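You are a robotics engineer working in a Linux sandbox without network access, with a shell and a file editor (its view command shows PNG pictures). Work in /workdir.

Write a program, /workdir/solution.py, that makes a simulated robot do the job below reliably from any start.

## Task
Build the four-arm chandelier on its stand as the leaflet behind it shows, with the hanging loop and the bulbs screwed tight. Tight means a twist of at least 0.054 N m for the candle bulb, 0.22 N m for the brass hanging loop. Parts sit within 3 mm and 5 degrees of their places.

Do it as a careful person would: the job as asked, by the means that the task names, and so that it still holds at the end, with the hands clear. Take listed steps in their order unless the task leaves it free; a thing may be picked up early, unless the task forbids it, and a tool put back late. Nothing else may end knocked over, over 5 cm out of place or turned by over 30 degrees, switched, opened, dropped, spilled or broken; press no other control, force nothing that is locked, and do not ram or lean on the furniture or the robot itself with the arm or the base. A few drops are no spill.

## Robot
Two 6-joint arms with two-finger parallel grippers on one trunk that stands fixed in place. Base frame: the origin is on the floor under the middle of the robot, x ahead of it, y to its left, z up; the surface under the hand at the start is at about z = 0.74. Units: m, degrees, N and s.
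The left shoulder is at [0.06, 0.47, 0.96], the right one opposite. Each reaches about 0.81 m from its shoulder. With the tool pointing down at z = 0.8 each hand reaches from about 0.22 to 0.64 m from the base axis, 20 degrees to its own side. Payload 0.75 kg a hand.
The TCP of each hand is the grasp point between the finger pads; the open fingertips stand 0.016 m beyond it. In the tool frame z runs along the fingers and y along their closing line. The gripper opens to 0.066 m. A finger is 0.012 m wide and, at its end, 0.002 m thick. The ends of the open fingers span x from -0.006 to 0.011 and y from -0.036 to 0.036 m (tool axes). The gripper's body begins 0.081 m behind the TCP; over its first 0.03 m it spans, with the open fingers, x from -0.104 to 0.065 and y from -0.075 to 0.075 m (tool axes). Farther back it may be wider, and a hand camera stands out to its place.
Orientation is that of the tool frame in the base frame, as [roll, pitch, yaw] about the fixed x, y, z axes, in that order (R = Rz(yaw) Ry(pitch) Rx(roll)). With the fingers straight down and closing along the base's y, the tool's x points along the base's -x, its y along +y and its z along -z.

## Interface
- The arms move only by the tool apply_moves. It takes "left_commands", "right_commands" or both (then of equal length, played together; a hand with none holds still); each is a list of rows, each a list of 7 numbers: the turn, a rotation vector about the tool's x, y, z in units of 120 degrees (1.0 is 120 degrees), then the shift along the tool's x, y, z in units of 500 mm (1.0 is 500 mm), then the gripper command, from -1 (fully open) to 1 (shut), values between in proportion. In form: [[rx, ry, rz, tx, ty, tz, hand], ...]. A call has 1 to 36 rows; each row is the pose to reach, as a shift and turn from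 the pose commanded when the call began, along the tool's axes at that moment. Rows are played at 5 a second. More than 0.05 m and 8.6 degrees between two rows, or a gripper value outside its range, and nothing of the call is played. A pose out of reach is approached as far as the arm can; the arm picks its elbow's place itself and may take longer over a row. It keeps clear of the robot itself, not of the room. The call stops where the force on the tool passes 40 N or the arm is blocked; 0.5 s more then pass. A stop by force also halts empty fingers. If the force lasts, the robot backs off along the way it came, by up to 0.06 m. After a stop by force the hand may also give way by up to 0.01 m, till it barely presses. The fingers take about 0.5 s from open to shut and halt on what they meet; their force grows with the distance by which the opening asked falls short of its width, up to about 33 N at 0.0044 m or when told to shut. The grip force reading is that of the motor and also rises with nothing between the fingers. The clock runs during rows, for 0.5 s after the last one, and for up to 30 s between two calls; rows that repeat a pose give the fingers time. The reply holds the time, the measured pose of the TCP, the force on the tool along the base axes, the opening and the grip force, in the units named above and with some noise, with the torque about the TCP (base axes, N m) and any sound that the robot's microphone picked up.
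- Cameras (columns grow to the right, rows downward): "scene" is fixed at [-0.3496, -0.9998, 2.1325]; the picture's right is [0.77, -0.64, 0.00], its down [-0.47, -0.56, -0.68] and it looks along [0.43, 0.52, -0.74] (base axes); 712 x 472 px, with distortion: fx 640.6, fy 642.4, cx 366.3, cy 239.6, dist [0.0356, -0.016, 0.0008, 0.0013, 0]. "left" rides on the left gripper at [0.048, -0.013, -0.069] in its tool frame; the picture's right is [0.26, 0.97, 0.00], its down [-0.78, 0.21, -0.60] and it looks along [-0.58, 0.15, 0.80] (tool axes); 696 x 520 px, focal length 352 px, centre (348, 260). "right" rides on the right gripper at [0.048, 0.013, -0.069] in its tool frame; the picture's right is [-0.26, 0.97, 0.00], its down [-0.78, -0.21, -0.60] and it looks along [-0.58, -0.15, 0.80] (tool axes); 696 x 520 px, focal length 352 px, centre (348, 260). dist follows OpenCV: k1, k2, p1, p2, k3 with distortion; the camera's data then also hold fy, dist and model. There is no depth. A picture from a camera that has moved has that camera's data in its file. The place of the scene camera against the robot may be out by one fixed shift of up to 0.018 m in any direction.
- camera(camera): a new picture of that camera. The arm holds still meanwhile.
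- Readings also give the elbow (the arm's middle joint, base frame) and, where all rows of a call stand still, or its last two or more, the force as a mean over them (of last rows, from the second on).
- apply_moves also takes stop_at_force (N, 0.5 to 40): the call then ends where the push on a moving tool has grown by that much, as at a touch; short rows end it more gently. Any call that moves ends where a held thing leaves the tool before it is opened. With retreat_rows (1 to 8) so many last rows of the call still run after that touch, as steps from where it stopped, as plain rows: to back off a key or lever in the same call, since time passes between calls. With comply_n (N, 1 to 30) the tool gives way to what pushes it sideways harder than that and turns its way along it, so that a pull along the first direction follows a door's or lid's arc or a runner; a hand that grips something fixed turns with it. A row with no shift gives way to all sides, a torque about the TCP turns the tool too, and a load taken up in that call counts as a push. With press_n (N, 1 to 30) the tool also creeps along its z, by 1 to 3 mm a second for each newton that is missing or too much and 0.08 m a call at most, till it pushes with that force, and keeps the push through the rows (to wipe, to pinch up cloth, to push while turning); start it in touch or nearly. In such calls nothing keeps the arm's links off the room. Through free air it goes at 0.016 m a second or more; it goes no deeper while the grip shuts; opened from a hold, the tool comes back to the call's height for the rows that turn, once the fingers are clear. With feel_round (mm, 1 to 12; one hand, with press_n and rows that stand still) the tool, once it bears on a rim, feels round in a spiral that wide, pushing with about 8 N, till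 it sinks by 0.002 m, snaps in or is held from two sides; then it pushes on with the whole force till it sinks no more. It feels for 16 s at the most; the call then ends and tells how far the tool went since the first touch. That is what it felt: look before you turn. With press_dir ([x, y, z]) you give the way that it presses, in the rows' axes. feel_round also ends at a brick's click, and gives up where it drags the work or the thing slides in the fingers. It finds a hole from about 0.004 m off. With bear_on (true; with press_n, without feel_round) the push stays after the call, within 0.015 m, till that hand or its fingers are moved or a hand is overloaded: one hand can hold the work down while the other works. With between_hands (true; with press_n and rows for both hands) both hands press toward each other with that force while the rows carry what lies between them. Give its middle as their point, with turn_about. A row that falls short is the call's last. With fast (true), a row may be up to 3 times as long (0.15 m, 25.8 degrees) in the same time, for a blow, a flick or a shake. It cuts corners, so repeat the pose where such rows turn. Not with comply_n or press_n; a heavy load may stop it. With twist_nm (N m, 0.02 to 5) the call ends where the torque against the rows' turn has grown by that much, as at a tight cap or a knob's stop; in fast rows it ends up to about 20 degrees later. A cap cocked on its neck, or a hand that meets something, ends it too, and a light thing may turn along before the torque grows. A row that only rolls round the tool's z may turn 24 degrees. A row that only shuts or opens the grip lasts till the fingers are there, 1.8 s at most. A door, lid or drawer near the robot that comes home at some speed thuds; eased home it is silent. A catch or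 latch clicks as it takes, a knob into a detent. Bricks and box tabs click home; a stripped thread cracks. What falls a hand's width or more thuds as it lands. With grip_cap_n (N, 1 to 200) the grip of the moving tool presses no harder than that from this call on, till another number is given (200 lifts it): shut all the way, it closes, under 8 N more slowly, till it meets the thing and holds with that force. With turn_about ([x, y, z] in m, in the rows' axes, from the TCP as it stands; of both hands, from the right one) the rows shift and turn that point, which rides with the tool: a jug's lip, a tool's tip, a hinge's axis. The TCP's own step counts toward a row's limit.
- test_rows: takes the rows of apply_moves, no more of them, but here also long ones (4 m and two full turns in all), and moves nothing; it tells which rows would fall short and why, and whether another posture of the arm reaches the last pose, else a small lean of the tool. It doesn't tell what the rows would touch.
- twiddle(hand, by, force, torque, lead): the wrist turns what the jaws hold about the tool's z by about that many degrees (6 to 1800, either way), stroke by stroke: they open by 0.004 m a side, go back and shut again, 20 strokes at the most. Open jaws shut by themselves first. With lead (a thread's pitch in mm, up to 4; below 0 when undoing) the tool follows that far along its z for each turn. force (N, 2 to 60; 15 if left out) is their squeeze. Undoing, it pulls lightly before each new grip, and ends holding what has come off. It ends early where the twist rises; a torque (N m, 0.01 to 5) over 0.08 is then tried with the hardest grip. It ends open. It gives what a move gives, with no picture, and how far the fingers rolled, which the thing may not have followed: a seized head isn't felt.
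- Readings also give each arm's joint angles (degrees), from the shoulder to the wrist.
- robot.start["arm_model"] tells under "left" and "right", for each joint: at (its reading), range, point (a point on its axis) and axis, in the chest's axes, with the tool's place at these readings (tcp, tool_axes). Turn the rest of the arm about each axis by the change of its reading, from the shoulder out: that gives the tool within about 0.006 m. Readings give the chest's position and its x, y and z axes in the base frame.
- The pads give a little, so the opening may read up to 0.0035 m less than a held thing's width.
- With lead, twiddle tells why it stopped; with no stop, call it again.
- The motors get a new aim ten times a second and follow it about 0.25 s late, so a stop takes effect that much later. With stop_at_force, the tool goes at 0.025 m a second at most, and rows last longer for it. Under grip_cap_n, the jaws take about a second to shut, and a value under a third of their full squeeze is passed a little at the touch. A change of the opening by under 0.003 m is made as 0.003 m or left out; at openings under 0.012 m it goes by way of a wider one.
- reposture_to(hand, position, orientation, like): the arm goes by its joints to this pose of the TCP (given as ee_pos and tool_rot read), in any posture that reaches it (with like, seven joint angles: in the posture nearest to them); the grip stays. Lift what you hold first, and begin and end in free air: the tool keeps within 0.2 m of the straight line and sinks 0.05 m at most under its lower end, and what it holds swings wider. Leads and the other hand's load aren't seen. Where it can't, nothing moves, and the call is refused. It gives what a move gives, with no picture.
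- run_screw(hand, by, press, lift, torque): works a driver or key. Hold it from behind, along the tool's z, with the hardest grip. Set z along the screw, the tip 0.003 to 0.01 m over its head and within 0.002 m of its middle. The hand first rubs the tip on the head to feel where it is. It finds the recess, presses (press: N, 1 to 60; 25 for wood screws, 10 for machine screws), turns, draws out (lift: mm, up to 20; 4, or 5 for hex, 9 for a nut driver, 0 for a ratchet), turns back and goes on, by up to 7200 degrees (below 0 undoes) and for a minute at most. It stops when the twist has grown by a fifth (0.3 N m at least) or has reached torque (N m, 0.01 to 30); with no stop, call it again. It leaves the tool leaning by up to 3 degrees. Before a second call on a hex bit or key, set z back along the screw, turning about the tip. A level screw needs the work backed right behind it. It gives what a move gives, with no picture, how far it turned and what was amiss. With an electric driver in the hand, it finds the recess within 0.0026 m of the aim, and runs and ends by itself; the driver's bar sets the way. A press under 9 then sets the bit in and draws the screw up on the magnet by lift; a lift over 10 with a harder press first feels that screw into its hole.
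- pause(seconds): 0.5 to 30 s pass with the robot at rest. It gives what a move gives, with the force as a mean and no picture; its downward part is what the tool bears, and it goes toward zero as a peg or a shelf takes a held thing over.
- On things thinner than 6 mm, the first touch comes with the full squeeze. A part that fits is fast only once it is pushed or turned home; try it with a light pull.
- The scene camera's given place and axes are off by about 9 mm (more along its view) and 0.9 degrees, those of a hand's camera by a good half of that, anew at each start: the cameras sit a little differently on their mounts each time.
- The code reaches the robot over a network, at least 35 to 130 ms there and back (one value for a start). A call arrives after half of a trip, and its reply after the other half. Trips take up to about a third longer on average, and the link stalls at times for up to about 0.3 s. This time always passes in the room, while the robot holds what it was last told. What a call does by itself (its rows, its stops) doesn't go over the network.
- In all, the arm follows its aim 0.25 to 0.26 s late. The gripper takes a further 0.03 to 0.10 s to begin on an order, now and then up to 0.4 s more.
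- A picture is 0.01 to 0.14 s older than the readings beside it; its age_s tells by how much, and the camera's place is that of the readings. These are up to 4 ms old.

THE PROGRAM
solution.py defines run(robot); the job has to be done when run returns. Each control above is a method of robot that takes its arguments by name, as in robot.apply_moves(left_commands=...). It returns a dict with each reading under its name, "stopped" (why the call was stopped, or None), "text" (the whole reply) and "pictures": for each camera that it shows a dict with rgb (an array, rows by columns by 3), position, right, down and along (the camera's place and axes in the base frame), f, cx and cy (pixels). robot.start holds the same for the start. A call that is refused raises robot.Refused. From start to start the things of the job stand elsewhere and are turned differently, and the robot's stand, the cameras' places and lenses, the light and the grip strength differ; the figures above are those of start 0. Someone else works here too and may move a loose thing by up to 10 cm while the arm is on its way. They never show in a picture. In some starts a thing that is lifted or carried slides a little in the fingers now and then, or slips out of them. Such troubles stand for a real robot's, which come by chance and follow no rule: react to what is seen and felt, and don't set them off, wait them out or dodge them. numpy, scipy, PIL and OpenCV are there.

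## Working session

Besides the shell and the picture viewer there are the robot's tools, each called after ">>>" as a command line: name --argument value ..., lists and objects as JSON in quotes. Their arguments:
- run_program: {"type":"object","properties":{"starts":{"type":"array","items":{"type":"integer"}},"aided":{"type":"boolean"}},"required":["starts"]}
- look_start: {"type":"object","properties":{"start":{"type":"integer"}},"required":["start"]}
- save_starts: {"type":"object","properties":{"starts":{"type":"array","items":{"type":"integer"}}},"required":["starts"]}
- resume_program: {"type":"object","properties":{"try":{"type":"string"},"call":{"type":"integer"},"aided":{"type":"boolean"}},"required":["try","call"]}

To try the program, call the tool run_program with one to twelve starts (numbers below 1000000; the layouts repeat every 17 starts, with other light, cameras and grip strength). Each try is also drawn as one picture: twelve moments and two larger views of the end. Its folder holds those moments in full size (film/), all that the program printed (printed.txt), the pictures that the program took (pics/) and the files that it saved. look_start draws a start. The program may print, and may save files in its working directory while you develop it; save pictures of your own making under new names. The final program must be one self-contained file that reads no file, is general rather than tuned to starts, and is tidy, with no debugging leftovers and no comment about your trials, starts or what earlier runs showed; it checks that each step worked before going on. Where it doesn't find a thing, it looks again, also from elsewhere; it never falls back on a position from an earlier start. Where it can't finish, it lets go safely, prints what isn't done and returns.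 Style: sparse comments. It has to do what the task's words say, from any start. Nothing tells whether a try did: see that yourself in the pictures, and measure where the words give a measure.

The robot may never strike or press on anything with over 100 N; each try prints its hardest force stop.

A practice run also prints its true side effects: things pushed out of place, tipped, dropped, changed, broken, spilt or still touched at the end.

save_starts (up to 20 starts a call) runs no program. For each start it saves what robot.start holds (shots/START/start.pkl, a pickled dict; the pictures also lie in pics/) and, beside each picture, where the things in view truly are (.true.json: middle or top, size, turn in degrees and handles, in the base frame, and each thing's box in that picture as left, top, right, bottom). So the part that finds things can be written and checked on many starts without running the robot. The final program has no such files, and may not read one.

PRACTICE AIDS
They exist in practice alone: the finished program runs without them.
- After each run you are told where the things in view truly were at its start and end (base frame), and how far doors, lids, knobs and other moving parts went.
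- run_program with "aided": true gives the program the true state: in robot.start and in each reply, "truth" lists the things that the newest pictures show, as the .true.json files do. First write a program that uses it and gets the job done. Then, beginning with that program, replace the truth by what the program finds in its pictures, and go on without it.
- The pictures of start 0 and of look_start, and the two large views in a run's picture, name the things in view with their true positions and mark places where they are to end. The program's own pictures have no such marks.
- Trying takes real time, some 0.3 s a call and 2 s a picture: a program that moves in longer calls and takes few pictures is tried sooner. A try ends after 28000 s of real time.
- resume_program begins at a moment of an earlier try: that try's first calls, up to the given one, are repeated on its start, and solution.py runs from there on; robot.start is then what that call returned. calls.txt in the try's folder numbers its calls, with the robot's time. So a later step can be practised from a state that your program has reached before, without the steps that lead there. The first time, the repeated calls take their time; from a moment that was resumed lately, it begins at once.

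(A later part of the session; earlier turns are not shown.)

```bash
cd /workdir/dev; cat s80_job.py
```

```text
# ---------------------------------------------------------------- the job

# In the leaflet's order: where a part rests in the frame of the body or an arm, and the height of its guide's top.
SEATS = {"arm": ((29, 0, 64.4), 87.3), "plate": ((0, 0, 87.7), 193), "baluster": ((0, 0, 99.7), 193),
         "bead": ((0, 0, 151.7), 193), "loop": ((0, 0, 189.4), 193), "pan": ((91.1, 0, 38.4), 83.4),
         "sleeve": ((91.1, 0, 41.3), 83.4), "bulb": ((91.1, 0, 70.9), 83.4)}
THREAD = 7.8 * MM
# The rise of the twist that ends a stroke, and the reading at which a part is tight beyond the wrist's friction.
TWISTS = {"loop": (0.12, 0.42), "bulb": (0.06, 0.17)}
# Places of the tool with their yaw and tilt, from which the whole tray and the table round it are seen.
SURVEY = {"left": [((0.42, 0.40, 1.04), -80, -5), ((0.30, 0.30, 1.05), 0, -5), ((0.46, 0.30, 1.04), 10, 0),
                   ((0.36, 0.12, 1.03), 60, -10), ((0.42, 0.10, 1.02), -20, 10), ((0.30, 0.05, 1.04), -10, -5)],
          "right": [((0.42, -0.50, 1.04), 80, -8), ((0.30, -0.42, 1.05), -5, -5), ((0.48, -0.40, 1.04), 0, 0),
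                    ((0.40, -0.22, 1.03), -65, -10), ((0.45, -0.16, 1.02), 20, 12), ((0.30, -0.13, 1.05), 10, -5)]}


def note(*words):
    pass


def upright(side, points):
    """Poses of the tool that point straight down and face away from the shoulder."""
    return pose(points, rz(heading(points - SHOULDER[side])) @ DOWN)


def grid(low, high, step=5 * MM):
    return np.mgrid[low[0]:high[0]:step, low[1]:high[1]:step, 0:1].reshape(3, -1).T


class Eyes:
    """Moves the hands through free air and keeps the world up to date."""

    def __init__(self, robot):
        self.world = World()
        self.body, self.tray = self.world.body, self.world.tray
        self.left, self.right = self.hands = [Hand(robot, self.world.belief, side) for side in SHOULDER]
        self.left.partner, self.right.partner = self.right, self.left
        self.rng = np.random.default_rng(0)
        self.home = {h: upright(h.side, np.array([0.25, -0.42 * MIRROR[h.side], 1.06])) for h in self.hands}

    def room(self, hand, **options):
        return Room(self.world, hand, **options)

    def travel(self, hand, T):
        if not hand.partner.load and T is not self.home[hand]:
            self.park(hand.partner)
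        if not hand.exact:
            hand.anchor()
        done = hand.follow(self.room(hand, partner=True).route(hand.joints_for(T)))
        self.feel(hand)
        if not done:
            raise Trouble("the hand was stopped on its way")

    def park(self, hand):
        if norm(twist_between(hand.pose(), self.home[hand])[:3]) > 0.05:
            self.travel(hand, self.home[hand])

    def withdraw(self, hand):
        """Backs out of a tight place along the freest straight line."""
        T = hand.pose()
        inward = unit((SHOULDER[hand.side] - T[:3, 3]) * [1, 1, 0])
        ways = unit(np.array([-T[:3, 2], UP - T[:3, 2], UP, inward / 2 - T[:3, 2], inward + UP, inward, -T[:3, 0], T[:3, 0]]))
        steps = np.vstack([ways * length for length in (0.05, 0.03, 0.012)])
        q = hand.joints_for(shifted(T, steps[:, None] * np.linspace(0.1, 1, 8)[:, None]))
        gaps = self.room(hand, partner=True).gap(*hand.balls(q, hand.width, hand.load))
        cost = ((1 - gaps / 0.008).clip(0) ** 2).max(1) - 15 * gaps[:, -1] + np.arange(len(steps)) * 0.04
        hand.slide(shifted(T, steps[(cost + np.minimum(strain(q).max(1) / 5, 9)).argmin()]), 0.015, learn=False)

    def feel(self, hand):
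        if hand.load and hand.width < hand.load_width - 4 * MM:
            part, hand.load = hand.load, None
            part.lose()
            hand.jaws(min(hand.load_width + SPARE, OPEN))
            raise Trouble(f"the {part.kind} slipped out of the fingers")

    def look(self, hand):
        return self.world.absorb(hand.look())

    def viewpoints(self, point, distances=(0.25, 0.33)):
        """Hands and poses from which a point is seen, each from another side."""
        turns = (rz(np.arange(0, 360, 20))[:, None] @ ry(np.arange(-30, 16, 15)) @ DOWN).reshape(-1, 3, 3)
        options, costs, sights = [], [], []
        for hand, distance in product(self.hands, distances):
            if not hand.load:
                sight = turns @ unit(np.array([-0.42, -0.11 * MIRROR[hand.side], 0.9]))
                T = pose(point - sight * distance - turns @ hand.mount[:3, 3], turns)
                room = self.room(hand, partner=bool(hand.partner.load))
                blocked = room.gap(point - sight[:, None] * np.linspace(0.06, distance, 20)[:, None], 0.0) < 0.01
                costs.append(room.effort([T], OPEN, blocked + 3 * distance + 2 * norm(T[:, :3, 3] - hand.pose()[:3, 3])))
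                options += [(hand, t) for t in T]
                sights.append(sight)
        costs, sights = np.concatenate(costs), np.vstack(sights)
        costs += self.rng.random(len(costs)) * 0.3
        while np.isfinite(costs.min()):
            best = costs.argmin()
            yield options[best]
            costs += 3 * ramp(sights @ sights[best], 0.8, 1)

    def view_from(self, hand, T):
        hand.asked = OPEN
        self.travel(hand, T)
        return hand.look()

    def find(self, views, points):
        for view in views:
            self.world.absorb(view)
        Finder(self.world, views).find(self.world.parts, points)
        for view in views:
            self.world.absorb(view)

    def survey(self, jitter=0.0):
        views = {hand: [] for hand in self.hands}
        for hand in self.hands:
            for point, yaw, tilt in SURVEY[hand.side]:
                stray = self.rng.normal(size=3) * jitter
                T = pose(point + stray * [0.03, 0.03, 0], rz(yaw + 25 * stray[2]) @ ry(-tilt) @ DOWN)
                if not hand.load and self.room(hand).effort([T[None]], OPEN)[0] < 4:
                    views[hand].append(self.view_from(hand, T))
        ordered = [view for pair in zip_longest(*views.values()) for view in pair if view]
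        if not self.tray.known:
            self.tray.put(pose((0.48, -0.07, TRAY)), spread((50, 40, 0.01), (0.001, 0.001, 1.5)))
            for hand in self.hands:
                hand.cast = colour_cast(views[hand])
            for view in ordered:
                self.world.absorb(view, tray_hint(view, self.tray))
        self.find(ordered, apply(self.tray.pose(), grid((-0.21, -0.56), (0.29, 0.5))))

    def seek(self, kinds):
        """Looks for the parts of these kinds that are not known: round their last places, then everywhere."""
        def missing():
            return [part for part in self.world.parts if not part.known and part.kind in kinds]

        for part in missing():
            for reach in (0.12, 0.2):
                if not part.known and part.last is not None:
                    point = part.last * [1, 1, 0] + UP * (TRAY + 0.02)
                    views = [self.view_from(*option) for option in islice(self.viewpoints(point), 3)]
                    self.find(views, point + grid((-reach, -reach), (reach, reach)))
            part.confirmed = part.known
        for _ in range(2):
            if missing():
                self.survey(1.0)


class Handling(Eyes):
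    """Takes parts and puts them down, watching each step."""

    def grasp(self, hand, part, G, width):
        hold, giver = inv(part.pose()) @ G, part.parent if part.parent in self.hands else None
        hand.asked = min(width + SPARE, OPEN)
        self.travel(hand, backed(G, 0.045))
        part.loosen(spread(1, 1.5) if giver else spread((1.5, 1.5, 0), (0, 0, 2)))
        support = self.look(hand).get(part, 0)
        note("grasp", part.kind, "support", support, "moved", twist_between(G, part.pose() @ hold))
        if giver:
            self.feel(giver)
        elif support < (0.25 if part.confirmed else 0.42):
            part.lose()
            raise Trouble(f"the {part.kind} is not where it was")
        G = part.pose() @ hold
        if norm(twist_between(hand.pose(), backed(G, 0.045))[:3]) > 4 * MM:
            hand.settle(backed(G, 0.03), 2 * MM)
        miss = hand.settle(G, 0.8 * MM, 0.012)
        if miss < 5 * MM:
            hand.jaws(0, grip_cap_n=15 if part.kind == "bulb" else 200)
        note("shut", miss, "width", hand.width, "for", width)
        if miss >= 5 * MM or not -4.5 * MM < hand.width - width < 2 * MM:
            hand.jaws(min(width + SPARE, OPEN))
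            self.withdraw(hand)
            if not giver:
                part.lose()
            raise Trouble(f"the {part.kind} was not gripped well")
        lag = (inv(hand.pose()) @ G)[:3, 3] * [1, 0, 1]
        part.put(shifted(inv(hold), lag), spread(0.1, 0.1), hand)
        part.loosen(spread((1, 0.25, 1), (0.7, 1.5, 1.5)), np.zeros(3))
        hand.load, hand.load_width, part.confirmed = part, hand.width, False
        if giver:
            self.let_go(giver)
            self.park(giver)

    def pick(self, hand, part, G, width):
        from_ground = part.parent not in self.hands
        self.grasp(hand, part, G, width)
        if from_ground:
            hand.slide(shifted(hand.pose(), UP * LIFT), 0.007)
        self.watch(hand)

    def watch(self, hand):
        """Finds how the load lies in the fingers, also after it has slid."""
        self.feel(hand)
        part = hand.load
        before = part.value
        part.loosen(spread((0.4, 0.05, 0.4), (0.2, 0.8, 0.6)), np.zeros(3))
        support = self.look(hand)
        if support.get(part, 0) < 0.4:
            note("watch: poor", support.get(part, 0))
            part.value = before
            part.loosen(spread((3, 0.3, 4), (1, 10, 5)), np.zeros(3))
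            support = self.look(hand)
        note("watch", part.kind, support.get(part, 0), twist_between(before, part.value))
        return support

    def let_go(self, hand):
        hand.load, hand.asked = None, min(hand.load_width + SPARE + 2 * MM, OPEN)
        hand.follow([hand.q] * 3, learn=False)
        self.withdraw(hand)

    def put(self, hand, place, twin, drop):
        part = hand.load

        def tool(height, aside=(0, 0)):
            return place.pose() @ pose((*aside, height)) @ twin @ inv(part.value)

        def height():
            return (inv(place.pose()) @ part.pose() @ inv(twin))[2, 3]

        self.travel(hand, tool(place.entry + HOVER))
        support = self.watch(hand)
        if place.parent is not self.tray and support.get(self.body, 1) < 0.25:
            self.body.lose()
            raise Trouble("the body is not where it was")
        probe = max(place.entry - 0.012, -0.005)
        for attempt in range(6 if place.entry else 0):
            hand.settle(tool(place.entry + 5 * MM), 1.5 * MM)
            self.watch(hand)
            aside = (rz(attempt * 100) @ [1.2 * MM * (attempt > 1), 0, 0])[:2]
            miss = hand.settle(tool(place.entry + 2.5 * MM, aside), 0.4 * MM)
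            hand.slide(tool(probe, aside), 3.5 * MM, learn=False)
            self.feel(hand)
            note("probe", part.kind, attempt, "miss", miss, "depth", place.entry - height())
            if height() < place.entry - min(5 * MM, place.entry / 2):
                break
            hand.slide(shifted(hand.pose(), UP * 0.012), learn=False)
            part.loosen(spread((1, 0.3, 1.5), (0.7, 3, 2)), np.zeros(3))
            place.parent.loosen(spread(0.4, 0.2) * (place.parent is not self.tray))
        else:
            if place.entry:
                hand.slide(tool(place.entry + HOVER), learn=False)
                raise Trouble(f"the {part.kind} does not go on")
        if drop - 3 * MM < probe or not place.entry:
            hand.slide(tool(drop - 3 * MM), 7 * MM, learn=False)
            self.feel(hand)
        note("down", part.kind, "height", height(), "drop", drop)
        rest = place.T @ twin
        if place.final and part.kind in SCREWS:
            self.screw(hand, place)
            rest = place.T @ pose(-UP * THREAD, rz(heading(place.pose()[:3, :3].T @ hand.pose()[:3, 0])))
        part.put(rest, spread((0.5, 0.5, 1 + drop / MM / 6), (1, 1, 2)) * (1 if place.entry else 2), place.parent)
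        self.let_go(hand)
        return self.rests(hand, part, rest)

    def rests(self, hand, part, rest):
        """Whether a part that was let go is seen where it should be; if not, it counts as lost."""
        views = self.viewpoints(part.middle(), (0.16, 0.22))
        for attempt in range(3):
            if attempt:
                part.put(rest, spread((1.5, 1.5, 4), (4, 4, 3)), part.parent)
            support = self.world.absorb(self.view_from(*next(views))) if attempt else self.look(hand)
            miss = norm(apply(part.value, part.shape.middle) - apply(rest, part.shape.middle))
            note("rests", part.kind, attempt, support.get(part, 0), twist_between(rest, part.value))
            if support.get(part, 0) > 0.35 and miss < 3 * MM and lean(inv(rest) @ part.value) < 5:
                return True
        part.lose()
        return False

    def screw(self, hand, place):
        """Turns the load tight: a first stroke about the thread's axis, then strokes of the wrist alone."""
        part = hand.load
        rise, tight = TWISTS[part.kind]
        grip = {"grip_cap_n": 15 if part.kind == "bulb" else 200}
        angles = np.arange(8, 310, 8)
        sinking = -UP * (2 * MM + angles[:, None] / 360 * SCREWS[part.kind])
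        path = hand.joints_for(shifted(spun(hand.pose(), place.pose()[:3, 3], -angles), sinking))
        path = path[np.cumsum(np.isinf(strain(path))) == 0]
        hand.follow(path, learn=False)
        self.feel(hand)
        turned, wide = 8.0 * len(path), max(hand.load_width + 0.016, 0.05)
        hand.jaws(wide)
        level = grips(part.kind)[0][unease(part.kind, grips(part.kind)[0]).argmin()][2, 3] - THREAD / 2
        axis = pose(place.pose()[:3, 3], rz(heading(-hand.pose()[:, 0]))) @ pose(UP * level, DOWN)
        hand.settle(axis, 0.7 * MM)
        for stroke in range(18):
            roll = MIRROR[hand.side] * hand.q[5]
            back = 180 * ((roll + 165) // 180) if part.kind == "loop" else roll + 155
            hand.roll(-back)
            hand.jaws(0, **grip)
            if abs(hand.width - hand.load_width) > 4 * MM:
                note("regrip width", hand.width)
                break
            start = hand.q[5]
            free = hand.roll(158 - roll + back, 20 if turned < THREAD / SCREWS[part.kind] * 360 - 600 else 10, twist_nm=rise)
            turned += abs(hand.q[5] - start)
            note("stroke", stroke, "turned", turned, "twist", hand.twist, "free", free, "z", hand.pose()[2, 3])
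            readings = [hand.twist]
            while (not free or readings[-1] > 0.7 * tight) and abs(hand.q[5]) < 165 and len(readings) < 9:
                hand.roll(5 if part.kind == "loop" else 8, rest=3)
                readings.append(hand.twist)
                note("  step", hand.twist, "lag", inverse(hand.side, hand.command)[5] - hand.q[5], "q5", hand.q[5], hand.width, hand.pose()[:3, 3])
                if np.mean(readings[-2:]) > tight:
                    return
            hand.jaws(wide)
        part.attach(None)
        part.lose()
        self.let_go(hand)
        raise Trouble(f"the {part.kind} does not get tight")
```

```bash
cd /workdir/dev; cat s85_job.py
```

```text
class Job(Handling):
    """Decides what to do next, from where the parts are."""

    def __init__(self, robot):
        super().__init__(robot)
        self.fitted, self.berth, self.seats = {}, None, {}
        arms = [part for part in self.world.parts if part.kind == "arm"]
        for kind, (point, top) in SEATS.items():
            T, entry = pose(np.array(point) * MM), (top - point[2]) * MM
            if kind == "arm":
                self.seats[kind] = [Place(self.body, pose(R=rz(a)) @ T, entry, True) for a in (0, 90, 180, 270)]
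            else:
                self.seats[kind] = [Place(parent, T, entry, True) for parent in (arms if point[0] else [self.body])]

    def loose(self):
        return [part for part in self.world.things(self.tray, self.body) if part not in self.fitted]

    def ghosts(self, kind):
        """The chandelier as it will be when parts of this kind are fitted, and the way of the body to its berth."""
        B, found = self.body.pose(), []
        bodies = [B]
        if self.berth is not None:
            found = [("body", pose(point)) for point in np.linspace(B[:3, 3], self.berth, 5)]
            bodies = [pose(self.berth, rz(a) @ B[:3, :3]) for a in (0, 45)]
        for B, name in product(bodies, list(SEATS)[:list(SEATS).index(kind) + 1]):
            for k, seat in enumerate(self.seats[name]):
                found.append((name, B @ (seat.T if seat.parent is self.body else self.seats["arm"][k].T @ seat.T)))
        return found

    def spots(self, part, room, rest):
        """Free places where a part can rest for a while, upright or not, and how cramped they are."""
        step = 0.045 if rest or part.kind == "arm" else 0.0225
        points = np.vstack([grid((-0.135, -0.36), (0.14, 0.3), step),
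                            grid((-0.14, -0.52), (0.09, -0.425), step) + UP * (TABLE - TRAY)])
        R = rests(part.kind)[rest]
        low = pose(-UP * (part.shape.hull @ R[2]).min() - R @ part.shape.middle * [1, 1, 0], R) if rest else np.eye(4)
        T = (pose(points)[:, None] @ twins("pan")[::3 if rest else 24] @ low).reshape(-1, 4, 4)
        X = apply(self.tray.pose() @ T, part.shape.studs)
        places = [Place(self.tray, t) for t in T[np.ptp(self.world.ground(X), axis=1) == 0]]
        if part.kind == "bulb" and not rest:
            places += [Place(self.tray, pose((x * MM, -0.3353, 0)), 14.5 * MM) for x in COLUMNS]
        if part.kind == "arm" and not rest:
            places = [Place(self.tray, pose((x * MM, 0.36, 0), rz(-90)), 17 * MM) for x in COLUMNS]
        T, entries = np.array([place.pose() for place in places]), np.array([place.entry for place in places])
        column = np.hstack([apply(T, part.shape.studs) + UP * h for h in (3 * MM, 0.04)])
        gaps = room.gap(column + np.outer(entries, UP)[:, None], 0.0)
        bare = self.room(room.hand, without=self.world.parts, snug=[]).gap(column + UP * 2 * MM, 4 * MM) > 0
        cost = 1 - ramp(gaps, 0.008, 0.025) + (entries == 0) * (part.kind == "bulb") * 1.5
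        good = (gaps > 0.008) & (bare | (entries > 0)) & (norm(T[:, :3, 3] - part.pose()[:3, 3]) > 0.01)
        return [place for place, ok in zip(places, good) if ok], cost[good]

    def direct(self, hand, part, holds, widths, seats):
        room = self.room(hand, without=[part], snug=[self.body, *self.fitted])
        costs, ways = room.puts(part.kind, holds, widths, seats)
        return costs.min(1), [partial(self.fit, hand, *ways[k]) for k in costs.argmin(1)]

    def wanted(self, hand, part, seats):
        """What it costs to fit a part with each of its grips."""
        holds, widths = grips(part.kind)
        cost = unease(part.kind, holds)
        easy = cost < 1.5
        if seats:
            cost[easy] = self.direct(hand, part, holds[easy], widths[easy], seats)[0]
        return np.where(easy, cost, np.inf)

    def relay(self, hand, part, holds, widths, seats, rest=0, any_grip=False):
        """Putting a part down where it can be taken better: by the right hand, or an arm by the left."""
        kind, taker = part.kind, self.left if part.kind == "arm" else self.right
        later = self.room(taker, without=[part], snug=[], ghosts=self.ghosts(kind))
        now = self.room(hand, without=[part], snug=[])
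        spots, cramped = self.spots(part, later, rest)
        wanted = self.wanted(self.right, part, seats)
        if kind == "arm":
            wanted = passes(kind, *grips(kind), wanted)[0].min((1, 2))
        if any_grip:
            wanted = np.minimum(wanted, 1 + (lean(grips(kind)[0] @ pose(R=DOWN)) / 45).clip(0, 2) ** 2)
        usable = np.isfinite(wanted)
        best, moves = np.full(len(holds), np.inf), [None] * len(holds)
        if not spots or not usable.any():
            return best, moves

        def costs(chosen, collide):
            places = [spots[k] for k in chosen]
            T = np.array([place.pose() for place in places])
            takes = later.takes(kind, *(a[usable] for a in grips(kind)), T, collide)[0].min(2) + wanted[usable]
            puts, ways = now.puts(kind, holds, widths, places, collide)
            value = takes.min(1) + cramped[chosen] + norm(T[:, :3, 3] - part.pose()[:3, 3])
            return puts.reshape(len(holds), len(places), -1) + value[:, None], ways

        centres = np.array([spot.pose()[:3, 3] for spot in spots])
        rough = np.concatenate([costs(k, False)[0].min((0, 2)) for k in np.array_split(range(len(spots)), len(spots) // 10 + 1)])
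        rough += 2 * (1 - ramp(norm(centres - (self.body.pose()[:3, 3] if self.berth is None else self.berth)), 0.14, 0.24))
        for count in range(16):
            if np.isinf(rough.min()) or count >= 3 and best.min() < 1.5 + count / 4:
                break
            k = rough.argmin()
            rough += 0.5 * (norm(centres - centres[k]) < 0.04)
            rough[k] = np.inf
            cost, ways = costs([k], True)
            for i in np.flatnonzero(cost.min((1, 2)) < best):
                best[i], moves[i] = cost[i].min(), partial(self.put, hand, *ways[cost[i].argmin()])
        return best, moves

    def handover(self, hand, part, holds, widths, seats):
        wanted = self.wanted(self.right, part, seats)
        if hand is self.right:
            wanted = np.where(np.isfinite(wanted) | (unease(part.kind, grips(part.kind)[0]) > 1.5), 2.0, np.inf)
        costs, G = passes(part.kind, holds, widths, wanted)
        return costs.min((1, 2)), [partial(self.meet, hand, cost.ravel(), G.reshape(-1, 4, 4), seats) for cost in costs]

    def choose(self, part, offers, seats):
        """The cheapest next move; offers give for each hand the costs, holds and widths that are to be had."""
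        tiers = [(0, self.direct), (2 if part.kind == "arm" else 7, self.handover)] if seats else []
        tiers += [(6 if part.kind == "arm" else 3, self.relay), (8, partial(self.relay, any_grip=True))]
        tiers += [(9, partial(self.relay, rest=k, any_grip=True)) for k in range(1, len(rests(part.kind)))]
        tiers.sort(key=lambda tier: tier[0])
        best = (np.inf, None, None, None)
        for (toll, tier), (hand, (costs, holds, widths)) in product(tiers, offers.items()):
            k = np.flatnonzero(costs + toll + 0.5 < best[0])
            if len(k):
                onward, moves = tier(hand, part, holds[k], widths[k], seats)
                total = costs[k] + onward + toll
                if total.min() < best[0]:
                    best = total.min(), hand, k[total.argmin()], moves[total.argmin()]
        return best

    def fetch(self, parts, seats, hands=None):
        """Picks up that one of the parts which is easiest to take on from there; False if none can be."""
        best = (np.inf,)
        for part in sorted(parts, key=lambda part: norm(part.middle() - self.body.middle())):
            (holds, widths), offers, poses = grips(part.kind), {}, {}
            for hand in hands or self.hands[::-1]:
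                room = self.room(hand, snug=[part], partner=bool(hand.partner.load))
                costs, G = room.takes(part.kind, holds, widths, levelled(part.kind, part.pose()))
                offers[hand], poses[hand] = (costs.min(1), holds, widths), G[np.arange(len(G)), costs.argmin(1)]
            cost, hand, k, move = self.choose(part, offers, seats)
            if cost < best[0]:
                best = cost, hand, part, poses[hand][k], widths[k]
                note("plan", part.kind, hand.side, "cost", cost, "take", offers[hand][0][k], "grip", k, move.func.__name__)
            if best[0] < (4 if part.kind == "arm" else 2.5):
                break
        if np.isfinite(best[0]):
            self.pick(*best[1:])
        return np.isfinite(best[0])

    def deliver(self, hand, seats):
        part = hand.load
        offer = np.zeros(1), inv(part.value)[None], np.array([hand.load_width + 1.5 * MM])
        cost, _, _, move = self.choose(part, {hand: offer}, seats)
        note("deliver", part.kind, hand.side, cost, move and move.func.__name__)
        if move is None:
            raise Trouble(f"the {part.kind} cannot be brought to its place as it is held")
        move()

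    def fit(self, hand, place, twin, drop):
        part = hand.load
        if not self.put(hand, place, twin, drop):
            raise Trouble(f"the {part.kind} does not sit right")
        self.fitted[part] = place

    def meet(self, giver, costs, G, seats):
        """Holds the load out where the other hand can take it, and has it taken."""
        part, taker, count = giver.load, giver.partner, 3000
        chosen = np.argsort(costs)[:min(8, np.isfinite(costs).sum())]
        tilts = self.rng.normal(size=(count, 3)) * [1, 1, 0] * self.rng.choice([0.05, 0.3, 1.5], (count, 1))
        R = Rotation.from_rotvec(tilts).as_matrix() @ rz(self.rng.uniform(0, 360, count))
        T = pose(self.rng.uniform((0.28, -0.1, 0.84), (0.5, 0.25, 1.0), (count, 3)) - R @ part.shape.middle, R)
        total, picks = 4 * (T[:, 2, 3] - TRAY) + lean(T) / 60, np.arange(count)
        for collide in (False, True):
            P, Q = T[picks] @ inv(part.value), T[picks, None] @ G[chosen]
            cost = total[picks] + self.room(giver).effort([P, backed(P, 0.04)], giver.width + SPARE, 0.0, collide)
            slopes = np.where(lean(Q @ pose(R=DOWN)) < 75, costs[chosen], np.inf)
            cost += self.room(taker, without=[part]).effort([Q, backed(Q, 0.05)], OPEN, slopes, collide).min(1)
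            cost += 3 * (1 - ramp(self.room(giver).gap(apply(T[picks], part.shape.studs), 0.0), 0.01, 0.025))
            picks, least = picks[np.argsort(cost)[:150]], cost.min()
        note("meet", least, T[picks[0], :3, 3], lean(T[picks[0]]))
        if np.isinf(least):
            self.deliver(giver, [])
            raise Trouble("the hands cannot meet")
        self.travel(giver, T[picks[0]] @ inv(part.value))
        self.watch(giver)
        if not self.fetch([part], seats, [taker]):
            raise Trouble(f"the other hand cannot take the {part.kind}")

    def holder(self):
        return next((hand for hand in self.hands if hand.load), None)

    def persist(self, step, done, attempts):
        """Repeats a step until its aim is reached."""
        for _ in range(attempts):
            try:
                if not self.body.known:
                    self.seek(["body"])
                if self.body.known and not done():
                    step()
                elif self.body.known:
                    return True
            except Trouble as trouble:
                print(f"Trying again: {trouble}.")
        return self.body.known and done()

    def set_aside(self, part):
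        start = part.middle()

        def step():
            if not part.known:
                self.seek([part.kind])
            elif self.holder():
                self.deliver(self.holder(), [])
            elif not self.fetch([part], []):
                raise Trouble(f"the {part.kind} cannot be moved out of the way")

        self.persist(step, lambda: part.known and not self.holder() and norm(part.middle() - start) > 0.02, 4)

    def stretch(self, points):
        """How hard it is for the right hand to stand upright over sockets at these points."""
        points = points * [1, 1, 0] + UP * (TRAY + 0.225)
        return ((45 - self.right.joints_for(upright("right", points))[..., 2]).clip(0) / 10) ** 2

    def sockets(self):
        return np.array([apply(self.body.pose() @ seat.T, SOCKET) for seat in self.seats["arm"]])

    def in_the_way(self, part, goals):
        start, X = self.body.pose()[:3, 3], apply(part.pose(), part.shape.studs)[:, None] * [1, 1, 0] + UP * TRAY
        along = np.clip(((X - start) * (goals - start)).sum(-1) / norm(goals - start).clip(MM) ** 2, 0, 1)
        return norm(X - start - along[..., None] * (goals - start)).min(0) < 0.076 + 0.014

    def choose_berth(self):
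        start = self.body.pose()[:3, 3]
        goals = apply(self.tray.pose(), grid((-0.118, -0.19), (0.06, 0.1)))
        outward = unit((goals - SHOULDER["right"]) * [1, 1, 0])
        pegs = self.room(self.right, without=self.world.parts, snug=[])
        cost = np.where(pegs.gap(goals[:, None] + Lathe.ring(60) * 0.081 + UP * 5 * MM, 2 * MM) > 0, 0, np.inf)
        cost += self.stretch(goals + 0.105 * outward) + 3 * norm(goals - start)
        cost += ((0.076 - self.world.tray_edge(goals)[0]).clip(0) / 0.02) ** 2
        for part in self.loose():
            crowding = 1 - ramp(norm((goals - part.middle())[:, :2]), 0.12, 0.22)
            cost += 0.4 * np.maximum(self.in_the_way(part, goals), crowding)
        note("berth", goals[cost.argmin()], "from", start, "cost", cost.min())
        return goals[cost.argmin()]

    def bring_body(self):
        """Slides the body, too heavy to lift, to where the right hand reaches straight down to all four sockets."""
        self.berth = self.choose_berth()
        for part in self.loose() * 2:
            if part.known and self.in_the_way(part, self.berth[None])[0]:
                self.set_aside(part)
        B, berth, self.berth = self.body.pose(), self.berth, None
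        angle = wrap(heading(berth - SHOULDER["right"]) + 45 - heading(B[:, 0]), 90)
        motion, best = np.r_[berth - B[:3, 3], UP * angle * DEG], (np.inf,)

        def moved(T, share):
            return nudged(B, motion * share) @ inv(B) @ T

        for hand, share in product(self.hands, (1, 0.5)):
            cost, G = self.room(hand, snug=[self.body]).takes("body", *grips("body"), B)
            stages = [moved(G, share * k / 4) for k in (1, 2, 3, 4)]
            cost = self.room(hand, without=[self.body]).effort(stages + [backed(stages[3], 0.03)], 0.02, cost + 8 * (1 - share))
            best = min(best, (cost.min(), hand, G.reshape(-1, 4, 4)[cost.argmin()], share), key=lambda entry: entry[0])
        if np.isinf(best[0]):
            raise Trouble("the body cannot be reached")
        _, hand, G, share = best
        note("drag", best[0], hand.side, lean(G @ pose(R=DOWN)), "turn", angle, "yaw to be", heading(B[:, 0]) + angle)
        self.grasp(hand, self.body, G, grips("body")[1][0])
        B = pose(self.body.pose()[:3, 3])
        path = [moved(hand.pose(), s) for s in np.linspace(0, share, int(norm(motion[:3]) / 0.006 + abs(angle) / 4) + 2)]
        if hand.follow(hand.joints_for(np.array(path[1:])), learn=False):
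            lag = (path[-1] - hand.pose())[:3, 3] * [1, 1, 0]
            note("lag", lag)
            hand.play([shifted(hand.command, lag * min(0.8, 0.015 / norm(lag).clip(MM)) * k / 3) for k in (1, 2, 3, 3)])
        self.body.put(pose(self.body.pose()[:3, 3] * [1, 1, 0] + UP * TRAY), spread(3, 3))
        self.let_go(hand)
        self.body.lose()

    def make_room(self):
        """Moves away the parts that could not be picked up from under or beside the growing chandelier."""
        for part in sorted(self.loose(), key=lambda part: norm(part.middle() - self.body.middle())):
            if part.known and part.kind != "arm" and norm((part.middle() - self.body.middle())[:2]) < 0.25:
                ghosts = self.ghosts(part.kind)
                T = levelled(part.kind, part.pose())
                others = [other for other in self.loose() if list(SEATS).index(other.kind) < list(SEATS).index(part.kind)]
                costs = [self.room(hand, without=others, snug=[part], ghosts=ghosts).takes(part.kind, *grips(part.kind), T)[0]
                         for hand in self.hands]
                column = np.vstack([apply(T, part.shape.studs) + UP * h for h in (0.02, 0.05)])
                gap = self.room(self.right, without=self.world.things(), snug=[], ghosts=ghosts).gap(column, 0.0)
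                note("room", part.kind, np.min(costs), gap)
                if np.min(costs) > 2 or gap < 0.008:
                    self.set_aside(part)

    def mount(self, kind):
        seats = [seat for seat in self.seats[kind] if seat not in self.fitted.values()]
        parts = [part for part in self.loose() if part.kind == kind]
        if self.holder():
            self.deliver(self.holder(), seats if self.holder().load.kind == kind else [])
        elif not parts:
            self.seek([kind])
        elif not self.fetch(parts, seats):
            gaps = {other: min(norm(other.middle() - part.middle()) for part in parts)
                    for other in self.loose() if other.kind not in (kind, "arm")}
            if min(gaps.values(), default=1) < 0.1:
                self.set_aside(min(gaps, key=gaps.get))
            for part in parts:
                part.lose()
            raise Trouble(f"no {kind} can be picked up")

    def count(self, kind):
        return sum(part.kind == kind for part in self.fitted)

    def prepare(self):
        if not self.tray.known:
            self.survey()
        self.seek(list(COUNTS))
        if not self.persist(self.bring_body, lambda: self.stretch(self.sockets()).max() < 3, 6):
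            raise Trouble("the body cannot be brought within reach")
        self.make_room()

    def assemble(self):
        for kind in SEATS:
            for count in range(COUNTS[kind]):
                if not self.persist(partial(self.mount, kind), lambda: self.count(kind) > count, 14):
                    raise Trouble(f"the next {kind} cannot be fitted")

    def finish(self):
        for hand in sorted(self.hands, key=lambda hand: hand.load is None):
            for step in (partial(self.deliver, seats=[]), self.let_go, self.park):
                try:
                    if hand.load or step == self.park:
                        step(hand)
                except Trouble as trouble:
                    print(f"While clearing away: {trouble}.")
        left = [f"{COUNTS[kind] - self.count(kind)} x {kind}" for kind in SEATS if self.count(kind) < COUNTS[kind]]
        print("Not fitted: " + ", ".join(left) + "." if left else "The chandelier is built.")


def run(robot):
    job = Job(robot)
    try:
        job.prepare()
        job.assemble()
    except (Trouble, robot.Refused) as trouble:
        print(f"Giving up: {trouble}.")
    job.finish()
```

```bash
cd /workdir/dev; cat s30_pic.py s40_world.py
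```

```text
# ---------------------------------------------------------------- pictures

def finger_distance(X, width):
    """Distance from points in the tool frame to the two wedge-shaped fingers."""
    back = 0.016 - X[..., 2]
    across = np.abs(X[..., 1]) - width / 2
    thick = np.minimum(0.0013 + 0.41 * back, 0.024)
    ahead = X[..., 0] - np.minimum(0.0083 + 0.21 * back + 0.5 * (back - 0.035).clip(0), 0.03)
    behind = -X[..., 0] - np.minimum(0.0015 + 0.33 * back, 0.026)
    return np.max([-back, -across, (across - thick) * 0.93, ahead * 0.9, behind * 0.95], axis=0)


class Picture:
    def __init__(self, data):
        self.rgb = data["rgb"]
        self.f, self.centre = data["f"], np.array([data["cx"], data["cy"]]) - 0.5
        self.size = np.array(self.rgb.shape[1::-1])
        image = cv2.GaussianBlur(self.rgb.astype(np.float32), (0, 0), 0.7)
        r, g, b = image.transpose(2, 0, 1)
        self.channels = np.dstack([(r + g + b) / 3, 1.2 * (r - g), 1.2 * ((r + g) / 2 - b)])
        self.gap_maps = None

    def gaps(self, u, normal):
        """Distance in pixels to the nearest edge that runs across each normal."""
        if self.gap_maps is None:
            gain = 1 / np.sqrt(self.channels[..., :1] + 25) / 8
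            dx, dy = (cv2.Sobel(self.channels, cv2.CV_32F, *d) * gain for d in ((1, 0), (0, 1)))
            xx, xy, yy = (dx * dx).sum(2), (dx * dy).sum(2), (dy * dy).sum(2)
            angle, strength = np.arctan2(2 * xy, xx - yy) / 2, np.sqrt(xx + yy) * 100
            edges = cv2.Canny((strength * np.cos(angle)).astype(np.int16), (strength * np.sin(angle)).astype(np.int16),
                              30, 55, L2gradient=True) > 0
            blanks = (~edges | (np.abs(wrap(angle / DEG - 15 * k, 180)) > 17) for k in range(12))
            self.gap_maps = np.array([cv2.convertScaleAbs(cv2.distanceTransform(b.astype(np.uint8), cv2.DIST_L2, 3), alpha=4)
                                      for b in blanks])
        bins = np.round(np.arctan2(normal[..., 1], normal[..., 0]) / DEG / 15).astype(int) % 12
        at = (np.clip(u, 0, self.size - 1) + 0.5).astype(int)
        return np.where(self.holds(u, 0), self.gap_maps[bins, at[..., 1], at[..., 0]] / 4, 99)

    def project(self, camera, X):
        Y = (X - camera[:3, 3]) @ camera[:3, :3]
        return Y[..., :2] / np.maximum(Y[..., 2:], 1e-3) * self.f + self.centre, Y[..., 2]

    def holds(self, u, margin=4):
        return ((u > margin) & (u < self.size - 1 - margin)).all(-1)

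    def sample(self, image, u):
        u = u.astype(np.float32)
        return cv2.remap(image, u[..., 0], u[..., 1], cv2.INTER_LINEAR, borderMode=cv2.BORDER_REPLICATE)

    def edges_near(self, u, normal, width):
        """Offset and weight of the best edge along each normal, within about width pixels."""
        radius = int(max(3, np.ceil(2.5 * width)))
        steps = np.arange(-2 * radius - 2, 2 * radius + 3) / 2
        line = u[:, None] + steps[:, None] * normal[:, None]
        side = normal[:, None, ::-1] * [1, -1]
        colour = sum(self.sample(self.channels, line + k * side) for k in (-1.5, 0, 1.5)) / 3
        strength = norm(colour[:, 4:] - colour[:, :-4]) / np.sqrt(colour[:, 2:-2, 0].clip(0) + 25) / 2
        before, here, after, steps = strength[:, :-2], strength[:, 1:-1], strength[:, 2:], steps[3:-3]
        merit = ((here >= after) & (here > before)) * np.minimum(here, 3) * np.exp(-0.5 * (steps / width) ** 2)
        best = np.arange(len(u)), merit.argmax(1)
        found = (merit[best] > 0) & self.holds(u, 2)
        between = (after - before)[best] / np.maximum((2 * here - before - after)[best], 1e-6) / 4
        return steps[best[1]] + between * found, np.clip(here[best] - 0.25, 0, 1) * found


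def hidden(points, eye, blockers):
    """Marches from each point to the eye; blockers are distance functions."""
    span = norm(eye - points)
    way = (eye - points) / span[:, None]
    gone = np.full(len(points), 1.2 * MM)
    blocked = np.zeros(len(points), bool)
    active = np.arange(len(points))
    for step in range(40):
        X = points[active] + way[active] * gone[active, None]
        d = np.min([distance(X) for distance in blockers], axis=0)
        blocked[active] = d < -0.35 * MM
        gone[active] += np.maximum(d, (0.8 + 0.1 * step) * MM)
        active = active[~blocked[active] & (gone[active] < span[active] - 0.01)]
        if not len(active):
            break
    return blocked


def spaced(u, normal, cell):
    """Indices that keep one point per cell and direction."""
    direction = np.round(np.arctan2(normal[:, 1], normal[:, 0]) / (np.pi / 2)).astype(int) % 4
    cells = (u // cell).astype(int)
    return np.unique((cells[:, 0] * 1000 + cells[:, 1]) * 4 + direction, return_index=True)[1]


def placed(shape, T):
    back = inv(T)
    return lambda X: shape.distance(apply(back, X))



# ---------------------------------------------------------------- estimation

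def spread(shift, angle):
    """Standard deviations of a twist from mm and degrees, each one number or three."""
    return np.r_[np.broadcast_to(shift, 3) * MM, np.broadcast_to(angle, 3) * DEG]


def about(point, R=np.eye(3)):
    """Maps a twist about a point, along axes R, to the same motion about the base's origin."""
    return np.block([[R, np.cross(point, R, axisb=0, axisc=0)], [np.zeros((3, 3)), R]])


class Belief:
    """One Gaussian over the errors of both arms and the poses of all things."""
    SIZE = 200

    def __init__(self):
        self.cov = np.zeros((self.SIZE, self.SIZE))
        self.members = []

    def join(self, member, count):
        first = sum(len(m.ids) for m in self.members)
        self.members.append(member)
        return np.arange(first, first + count)

    def blur(self, ids, deviations, keep=1.0):
        self.cov[ids] *= keep
        self.cov[:, ids] *= keep
        self.cov[ids, ids] += np.square(deviations)

    def saved(self):
        return [m.value for m in self.members]

    def move(self, saved, change):
        for member, value in zip(self.members, saved):
            member.value = member.changed(value, change[member.ids])


class Thing:
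    """A pose in the frame of its parent: the base (None), a hand or another thing."""
    changed = staticmethod(nudged)

    def __init__(self, belief, kind):
        self.belief, self.kind, self.shape = belief, kind, SHAPES[kind]
        self.ids = belief.join(self, 6)
        self.parent, self.value = None, np.eye(4)
        self.known, self.last, self.confirmed = False, None, False

    def put(self, T, deviations, parent=None):
        self.parent, self.value, self.known = parent, T, True
        self.belief.blur(self.ids, deviations, keep=0)

    def loosen(self, deviations, pivot=None):
        """Allows for a shift and a turn about a point of the parent's frame."""
        A = about(np.zeros(3) if pivot is None else pivot - self.value[:3, 3]) * deviations
        self.belief.cov[np.ix_(self.ids, self.ids)] += A @ A.T

    def lose(self):
        self.last, self.known = self.middle(), False

    def pose(self):
        return self.parent.pose() @ self.value if self.parent else self.value

    def jacobian(self):
        J = self.parent.jacobian().copy() if self.parent else np.zeros((6, Belief.SIZE))
        J[:, self.ids] = about(self.pose()[:3, 3], self.parent.pose()[:3, :3] if self.parent else np.eye(3))
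        return J

    def attach(self, parent):
        """Changes the parent and keeps both the pose and what is known about it."""
        T, J = self.pose(), self.jacobian()
        self.parent, self.value = parent, inv(parent.pose()) @ T if parent else T
        new = self.jacobian()
        own = new[:, self.ids].copy()
        new[:, self.ids] = 0
        A = np.eye(Belief.SIZE)
        A[self.ids] = np.linalg.solve(own, J - new)
        self.belief.cov = A @ self.belief.cov @ A.T

    def middle(self):
        return apply(self.pose(), self.shape.middle)


class Limb:
    """Where a hand truly is: offsets of the joints, the base and the camera, and a slack that fades as it moves."""
    changed = staticmethod(np.add)
    SLACK = spread(0.5, 0.1)
    PRIOR = np.r_[0.8, 0.8, 0.8, 3.0, 2.0, 1.5, spread((5, 4, 3), 0.4), spread(5, 0.25), SLACK]

    def __init__(self, belief, side):
        self.belief, self.side = belief, side
        self.ids, self.value = belief.join(self, 24), np.zeros(24)
        belief.blur(self.ids, self.PRIOR)
        self.mount = pose((0.0477, 0.0126 * MIRROR[side], -0.0694), rz(90 + 14.85 * MIRROR[side]) @ rx(-36.6))
        self.q, self.width, self.q_seen = np.zeros(6), OPEN, np.zeros(6)
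        self.cached = None, None

    def base(self, value):
        return nudged(pose(SHOULDER[self.side]), value[6:12]) @ pose(-SHOULDER[self.side])

    def pose(self, q=None, value=None):
        q, value = self.q if q is None else q, self.value if value is None else value
        return nudged(self.base(value) @ forward(self.side, q + value[:6]), value[18:])

    def joints_for(self, T):
        return inverse(self.side, inv(self.base(self.value)) @ nudged(T, -self.value[18:])) - self.value[:6]

    def camera(self, q=None):
        return self.pose(q) @ self.lens()

    def lens(self):
        return nudged(self.mount, self.value[12:18])

    def jacobian(self):
        if not np.array_equal(self.cached[0], self.q):
            T, J = self.pose(), np.zeros((6, Belief.SIZE))
            J[:, self.ids] = about(T[:3, 3]) @ np.array(
                [twist_between(T, self.pose(value=self.value + step)) for step in np.eye(24) * 1e-4]).T / 1e-4
            self.cached = self.q, J
        return self.cached[1]

    def camera_jacobian(self):
        J = self.jacobian().copy()
        J[:, self.ids[12:18]] = about(self.camera()[:3, 3], self.pose()[:3, :3])
        return J

    def fade(self):
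        keep = np.exp(-norm(self.q - self.q_seen) / 25 - 0.02)
        self.value = np.r_[self.value[:18], self.value[18:] * keep]
        self.belief.blur(self.ids[18:], self.SLACK * np.sqrt(1 - keep ** 2), keep)
        self.belief.blur(self.ids[:18], self.PRIOR[:18] * 0.006)
        self.q_seen = self.q


class Finger:
    kind, shape = "finger", FINGERTIP

    def __init__(self, hand, sign):
        self.hand, self.sign = hand, sign

    def pose(self):
        return self.hand.pose() @ pose((0, self.sign * self.hand.width / 2, 0), np.diag([1, self.sign, 1]))

    def jacobian(self):
        return self.hand.jacobian()


class View(Picture):
    def __init__(self, hand, data):
        super().__init__(data)
        axes = Rotation.from_matrix(np.array([data["right"], data["down"], data["along"]]).T).as_matrix()
        self.hand, self.width = hand, hand.width
        self.q = inverse(hand.side, pose(data["position"], axes) @ inv(hand.mount))

    def camera(self):
        return self.hand.camera(self.q)

    def fingers(self):
        back = inv(self.hand.pose(self.q))
        return lambda X: finger_distance(apply(back, X), self.width) - 0.8 * MM


class Outline:
    """The visible edges of a shape in one view, kept in the shape's own frame."""

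    def __init__(self, view, shape, T, others, camera=None, cell=4):
        self.view = view
        camera = view.camera() if camera is None else camera
        eye = camera[:3, 3]
        self.points, self.normals = shape.contour(apply(inv(T), eye))
        X, u, n, _ = self.seen(camera, T)
        inside = np.flatnonzero(view.holds(u) & ((X - eye) @ camera[:3, 2] > 0.02))
        keep = inside[spaced(u[inside], n[inside], cell)]
        self.whole = len(keep) * len(u) / max(len(inside), 1)
        if len(keep):
            rays = X[keep] - eye
            blockers = [] if shape is FINGERTIP else [view.fingers(), placed(shape, T)]
            for other in others:
                to = other.middle() - eye
                if (norm(rays * np.clip(rays @ to / (rays * rays).sum(1), 0, 1)[:, None] - to) < other.shape.reach).any():
                    blockers.append(placed(other.shape, other.pose()))
            keep = keep[~hidden(X[keep], eye, blockers)] if blockers else keep
        self.points, self.normals = self.points[keep], self.normals[keep]

    def __len__(self):
        return len(self.points)

    def seen(self, camera, T):
        """Points, pixels, normals in the picture, and how far each edge moves per twist of the shape."""
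        X, M = apply(T, self.points), self.normals @ T[:3, :3].T
        u, depth = self.view.project(camera, X)
        across = M @ camera[:3, :2]
        slope = M * (self.view.f / np.maximum(depth, 0.01) / np.maximum(norm(across), 0.1))[:, None]
        return X, u, unit(across), np.hstack([slope, np.cross(X, slope)])

    def measure(self, camera, T, width):
        """Rows, offsets and weights of the edges found within about width pixels."""
        _, u, n, rows = self.seen(camera, T)
        offsets, weights = self.view.edges_near(u, n, width)
        noise = 0.35 ** 2 + (0.12 * MM * norm(rows[:, :3])) ** 2 + (width - 1) ** 2 / 4
        weights = weights / (1 + (1.5 * offsets / width) ** 2) ** 2 / noise
        return rows, offsets, weights / (3 + len(u) / 60)

    def support(self, camera, T):
        """The share of the outline that lies on edges of the picture."""
        _, u, n, rows = self.seen(camera, T)
        offsets, weights = self.view.edges_near(u, n, 1.5)
        width = np.hypot(0.9, 0.25 * MM * norm(rows[:, :3]))
        return np.mean(np.minimum(2 * weights, 1) * np.exp(-0.5 * (offsets / width) ** 2))


def search(view, camera, X, n, cov, extra=None, count=500):
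    """The twist, drawn from cov, that lays the points X best on edges; a cross-entropy search."""
    rng = np.random.default_rng(0)
    pick = rng.permutation(len(X))[:200]
    X, n = X[pick], n[pick]
    scales, axes = np.linalg.eigh(cov)
    basis = axes * np.sqrt(scales.clip(0))
    mean, root = np.zeros(6), np.eye(6) * 1.2
    for _ in range(8):
        draws = mean + rng.normal(size=(count, 6)) @ root.T
        draws[0] = mean
        twists = draws @ basis.T
        centre = X.mean(0)
        shifts = twists[:, :3] + np.cross(twists[:, 3:], centre) + centre
        turns = Rotation.from_rotvec(twists[:, 3:]).as_matrix().transpose(0, 2, 1)
        u = view.project(camera, (X - centre) @ turns + shifts[:, None])[0]
        width = np.clip(0.45 * np.median(norm(u.std(0))), 1.5, 12)
        score = np.exp(-0.5 * (view.gaps(u, n) / width) ** 2).mean(1) - 0.003 * (draws ** 2).sum(1)
        if extra:
            score += extra(lambda Y: view.project(camera, (Y - centre) @ turns + shifts[:, None])[0])
        best = draws[np.argsort(-score)[:count // 35]]
        mean, root = best[:4].mean(0), np.linalg.cholesky(0.8 * np.cov(best.T) + 0.15 * root @ root.T)
    return basis @ mean


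class World:
    def __init__(self):
        self.belief = Belief()
        self.tray = Thing(self.belief, "tray")
        self.parts = [Thing(self.belief, kind) for kind, count in COUNTS.items() for _ in range(count)]
        self.body, self.leaflet = self.parts[0], None

    def things(self, *but):
        return [t for t in [self.tray] + self.parts if t.known and t not in but]

    def tray_edge(self, X):
        """How far points lie within the tray's nearest edge, and the way out over it."""
        local = apply(inv(self.tray.pose()), X)[..., :2]
        depth = self.tray.shape.high[:2] - np.abs(local)
        return depth.min(-1), (np.sign(local) * (depth == depth.min(-1)[..., None])) @ self.tray.pose()[:3, :2].T

    def ground(self, X):
        local = apply(inv(self.tray.pose()), X)[..., :2]
        return np.where((np.abs(local) < self.tray.shape.high[:2]).all(-1), TRAY, TABLE)

    def absorb(self, view, hint=None):
        """Corrects the belief by one picture; gives the support of each thing that shows in it."""
        hand, belief = view.hand, self.belief
        now, (hand.q, hand.width) = (hand.q, hand.width), (view.q, view.width)
        hand.fade()
        saved, cov, tries = belief.saved(), belief.cov, []
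        for doubt in (0, 0.25):
            belief.move(saved, np.zeros(Belief.SIZE))
            belief.cov = cov.copy()
            belief.blur(hand.ids[:12], hand.PRIOR[:12] * doubt)
            support = self.correct(view, hint)
            sizes = {t: len(view.outlines[t]) for t in support if t.kind != "finger" and t.parent is not hand}
            agreement = sum(n * support[t] for t, n in sizes.items()) / max(sum(sizes.values()), 1)
            tries.append((agreement - doubt / 4, belief.saved(), belief.cov, support))
            if agreement > 0.55 or sum(sizes.values()) < 100:
                break
        _, saved, belief.cov, support = max(tries, key=lambda entry: entry[0])
        belief.move(saved, np.zeros(Belief.SIZE))
        view.over_tray = inv(self.tray.pose()) @ view.camera()
        hand.q, hand.width = now
        return support

    def correct(self, view, extra):
        hand, belief = view.hand, self.belief
        saved, change = belief.saved(), np.zeros(Belief.SIZE)
        cov = belief.cov.copy()
        things = self.things()
        if hand.width > 0.06:
            things += [Finger(hand, 1), Finger(hand, -1)]

        def outline(thing):
            others = [] if thing.kind == "finger" else self.things(thing)
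            return Outline(view, thing.shape, thing.pose(), others)

        outlines = {t: o for t in things for o in [outline(t)] if len(o) >= 10}
        relative = {t: t.jacobian() - hand.camera_jacobian() for t in things}

        def doubt(thing):
            rows = outlines[thing].seen(hand.camera(), thing.pose())[3]
            return np.sqrt(np.mean((rows @ relative[thing] @ cov @ relative[thing].T * rows).sum(1)))

        def align(group, extra=None):
            nonlocal change, cov
            J = relative[group[0]]
            X, n = (np.vstack(v) for v in zip(*[outlines[t].seen(hand.camera(), t.pose())[:3:2] for t in group]))
            S = J @ cov @ J.T
            twist = search(view, hand.camera(), X, n, S, extra, 3000 if extra else 500)
            gain = cov @ J.T @ np.linalg.pinv(S, 1e-12)
            change, cov = change + gain @ twist, cov - 0.999 * gain @ J @ cov
            belief.move(saved, change)

        fingers = [t for t in outlines if t.kind == "finger"]
        steady = [t for t in outlines if t.kind != "finger" and t.parent is not hand
                  and np.trace(cov[np.ix_(t.ids[:3], t.ids[:3])]) < (2 * MM) ** 2 or t is self.tray]
        for group, hint in [(fingers, None), (steady, extra)] + [([t], None) for t in outlines if t not in fingers + steady]:
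            if group and max(map(doubt, group)) > 2.5:
                align(group, hint)
                outlines.update({t: o for t in group for o in [outline(t)] if len(o) >= 10})

        used = dict(outlines)
        for width in (3, 2.5, 2, 1.5, 1.3, 1.3):
            camera = hand.camera()
            H, b = np.zeros_like(cov), np.zeros(Belief.SIZE)
            for thing, edges in used.items():
                rows, offsets, weights = edges.measure(camera, thing.pose(), width)
                J = relative[thing]
                information = rows.T @ (rows * weights[:, None])
                H += J.T @ information @ J
                b += J.T @ (rows.T @ (weights * offsets) + information @ J @ change)
            cov = np.linalg.solve(np.eye(Belief.SIZE) + belief.cov @ H, belief.cov)
            change = cov @ b
            belief.move(saved, change)
            if width < 2:
                support = {t: o.support(hand.camera(), t.pose()) for t, o in outlines.items()}
                used = {t: o for t, o in outlines.items() if support[t] > 0.3}
        belief.cov = (cov + cov.T) / 2
        view.outlines = outlines
        return {t: s for t, s in support.items() if len(outlines[t]) > 25}
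```

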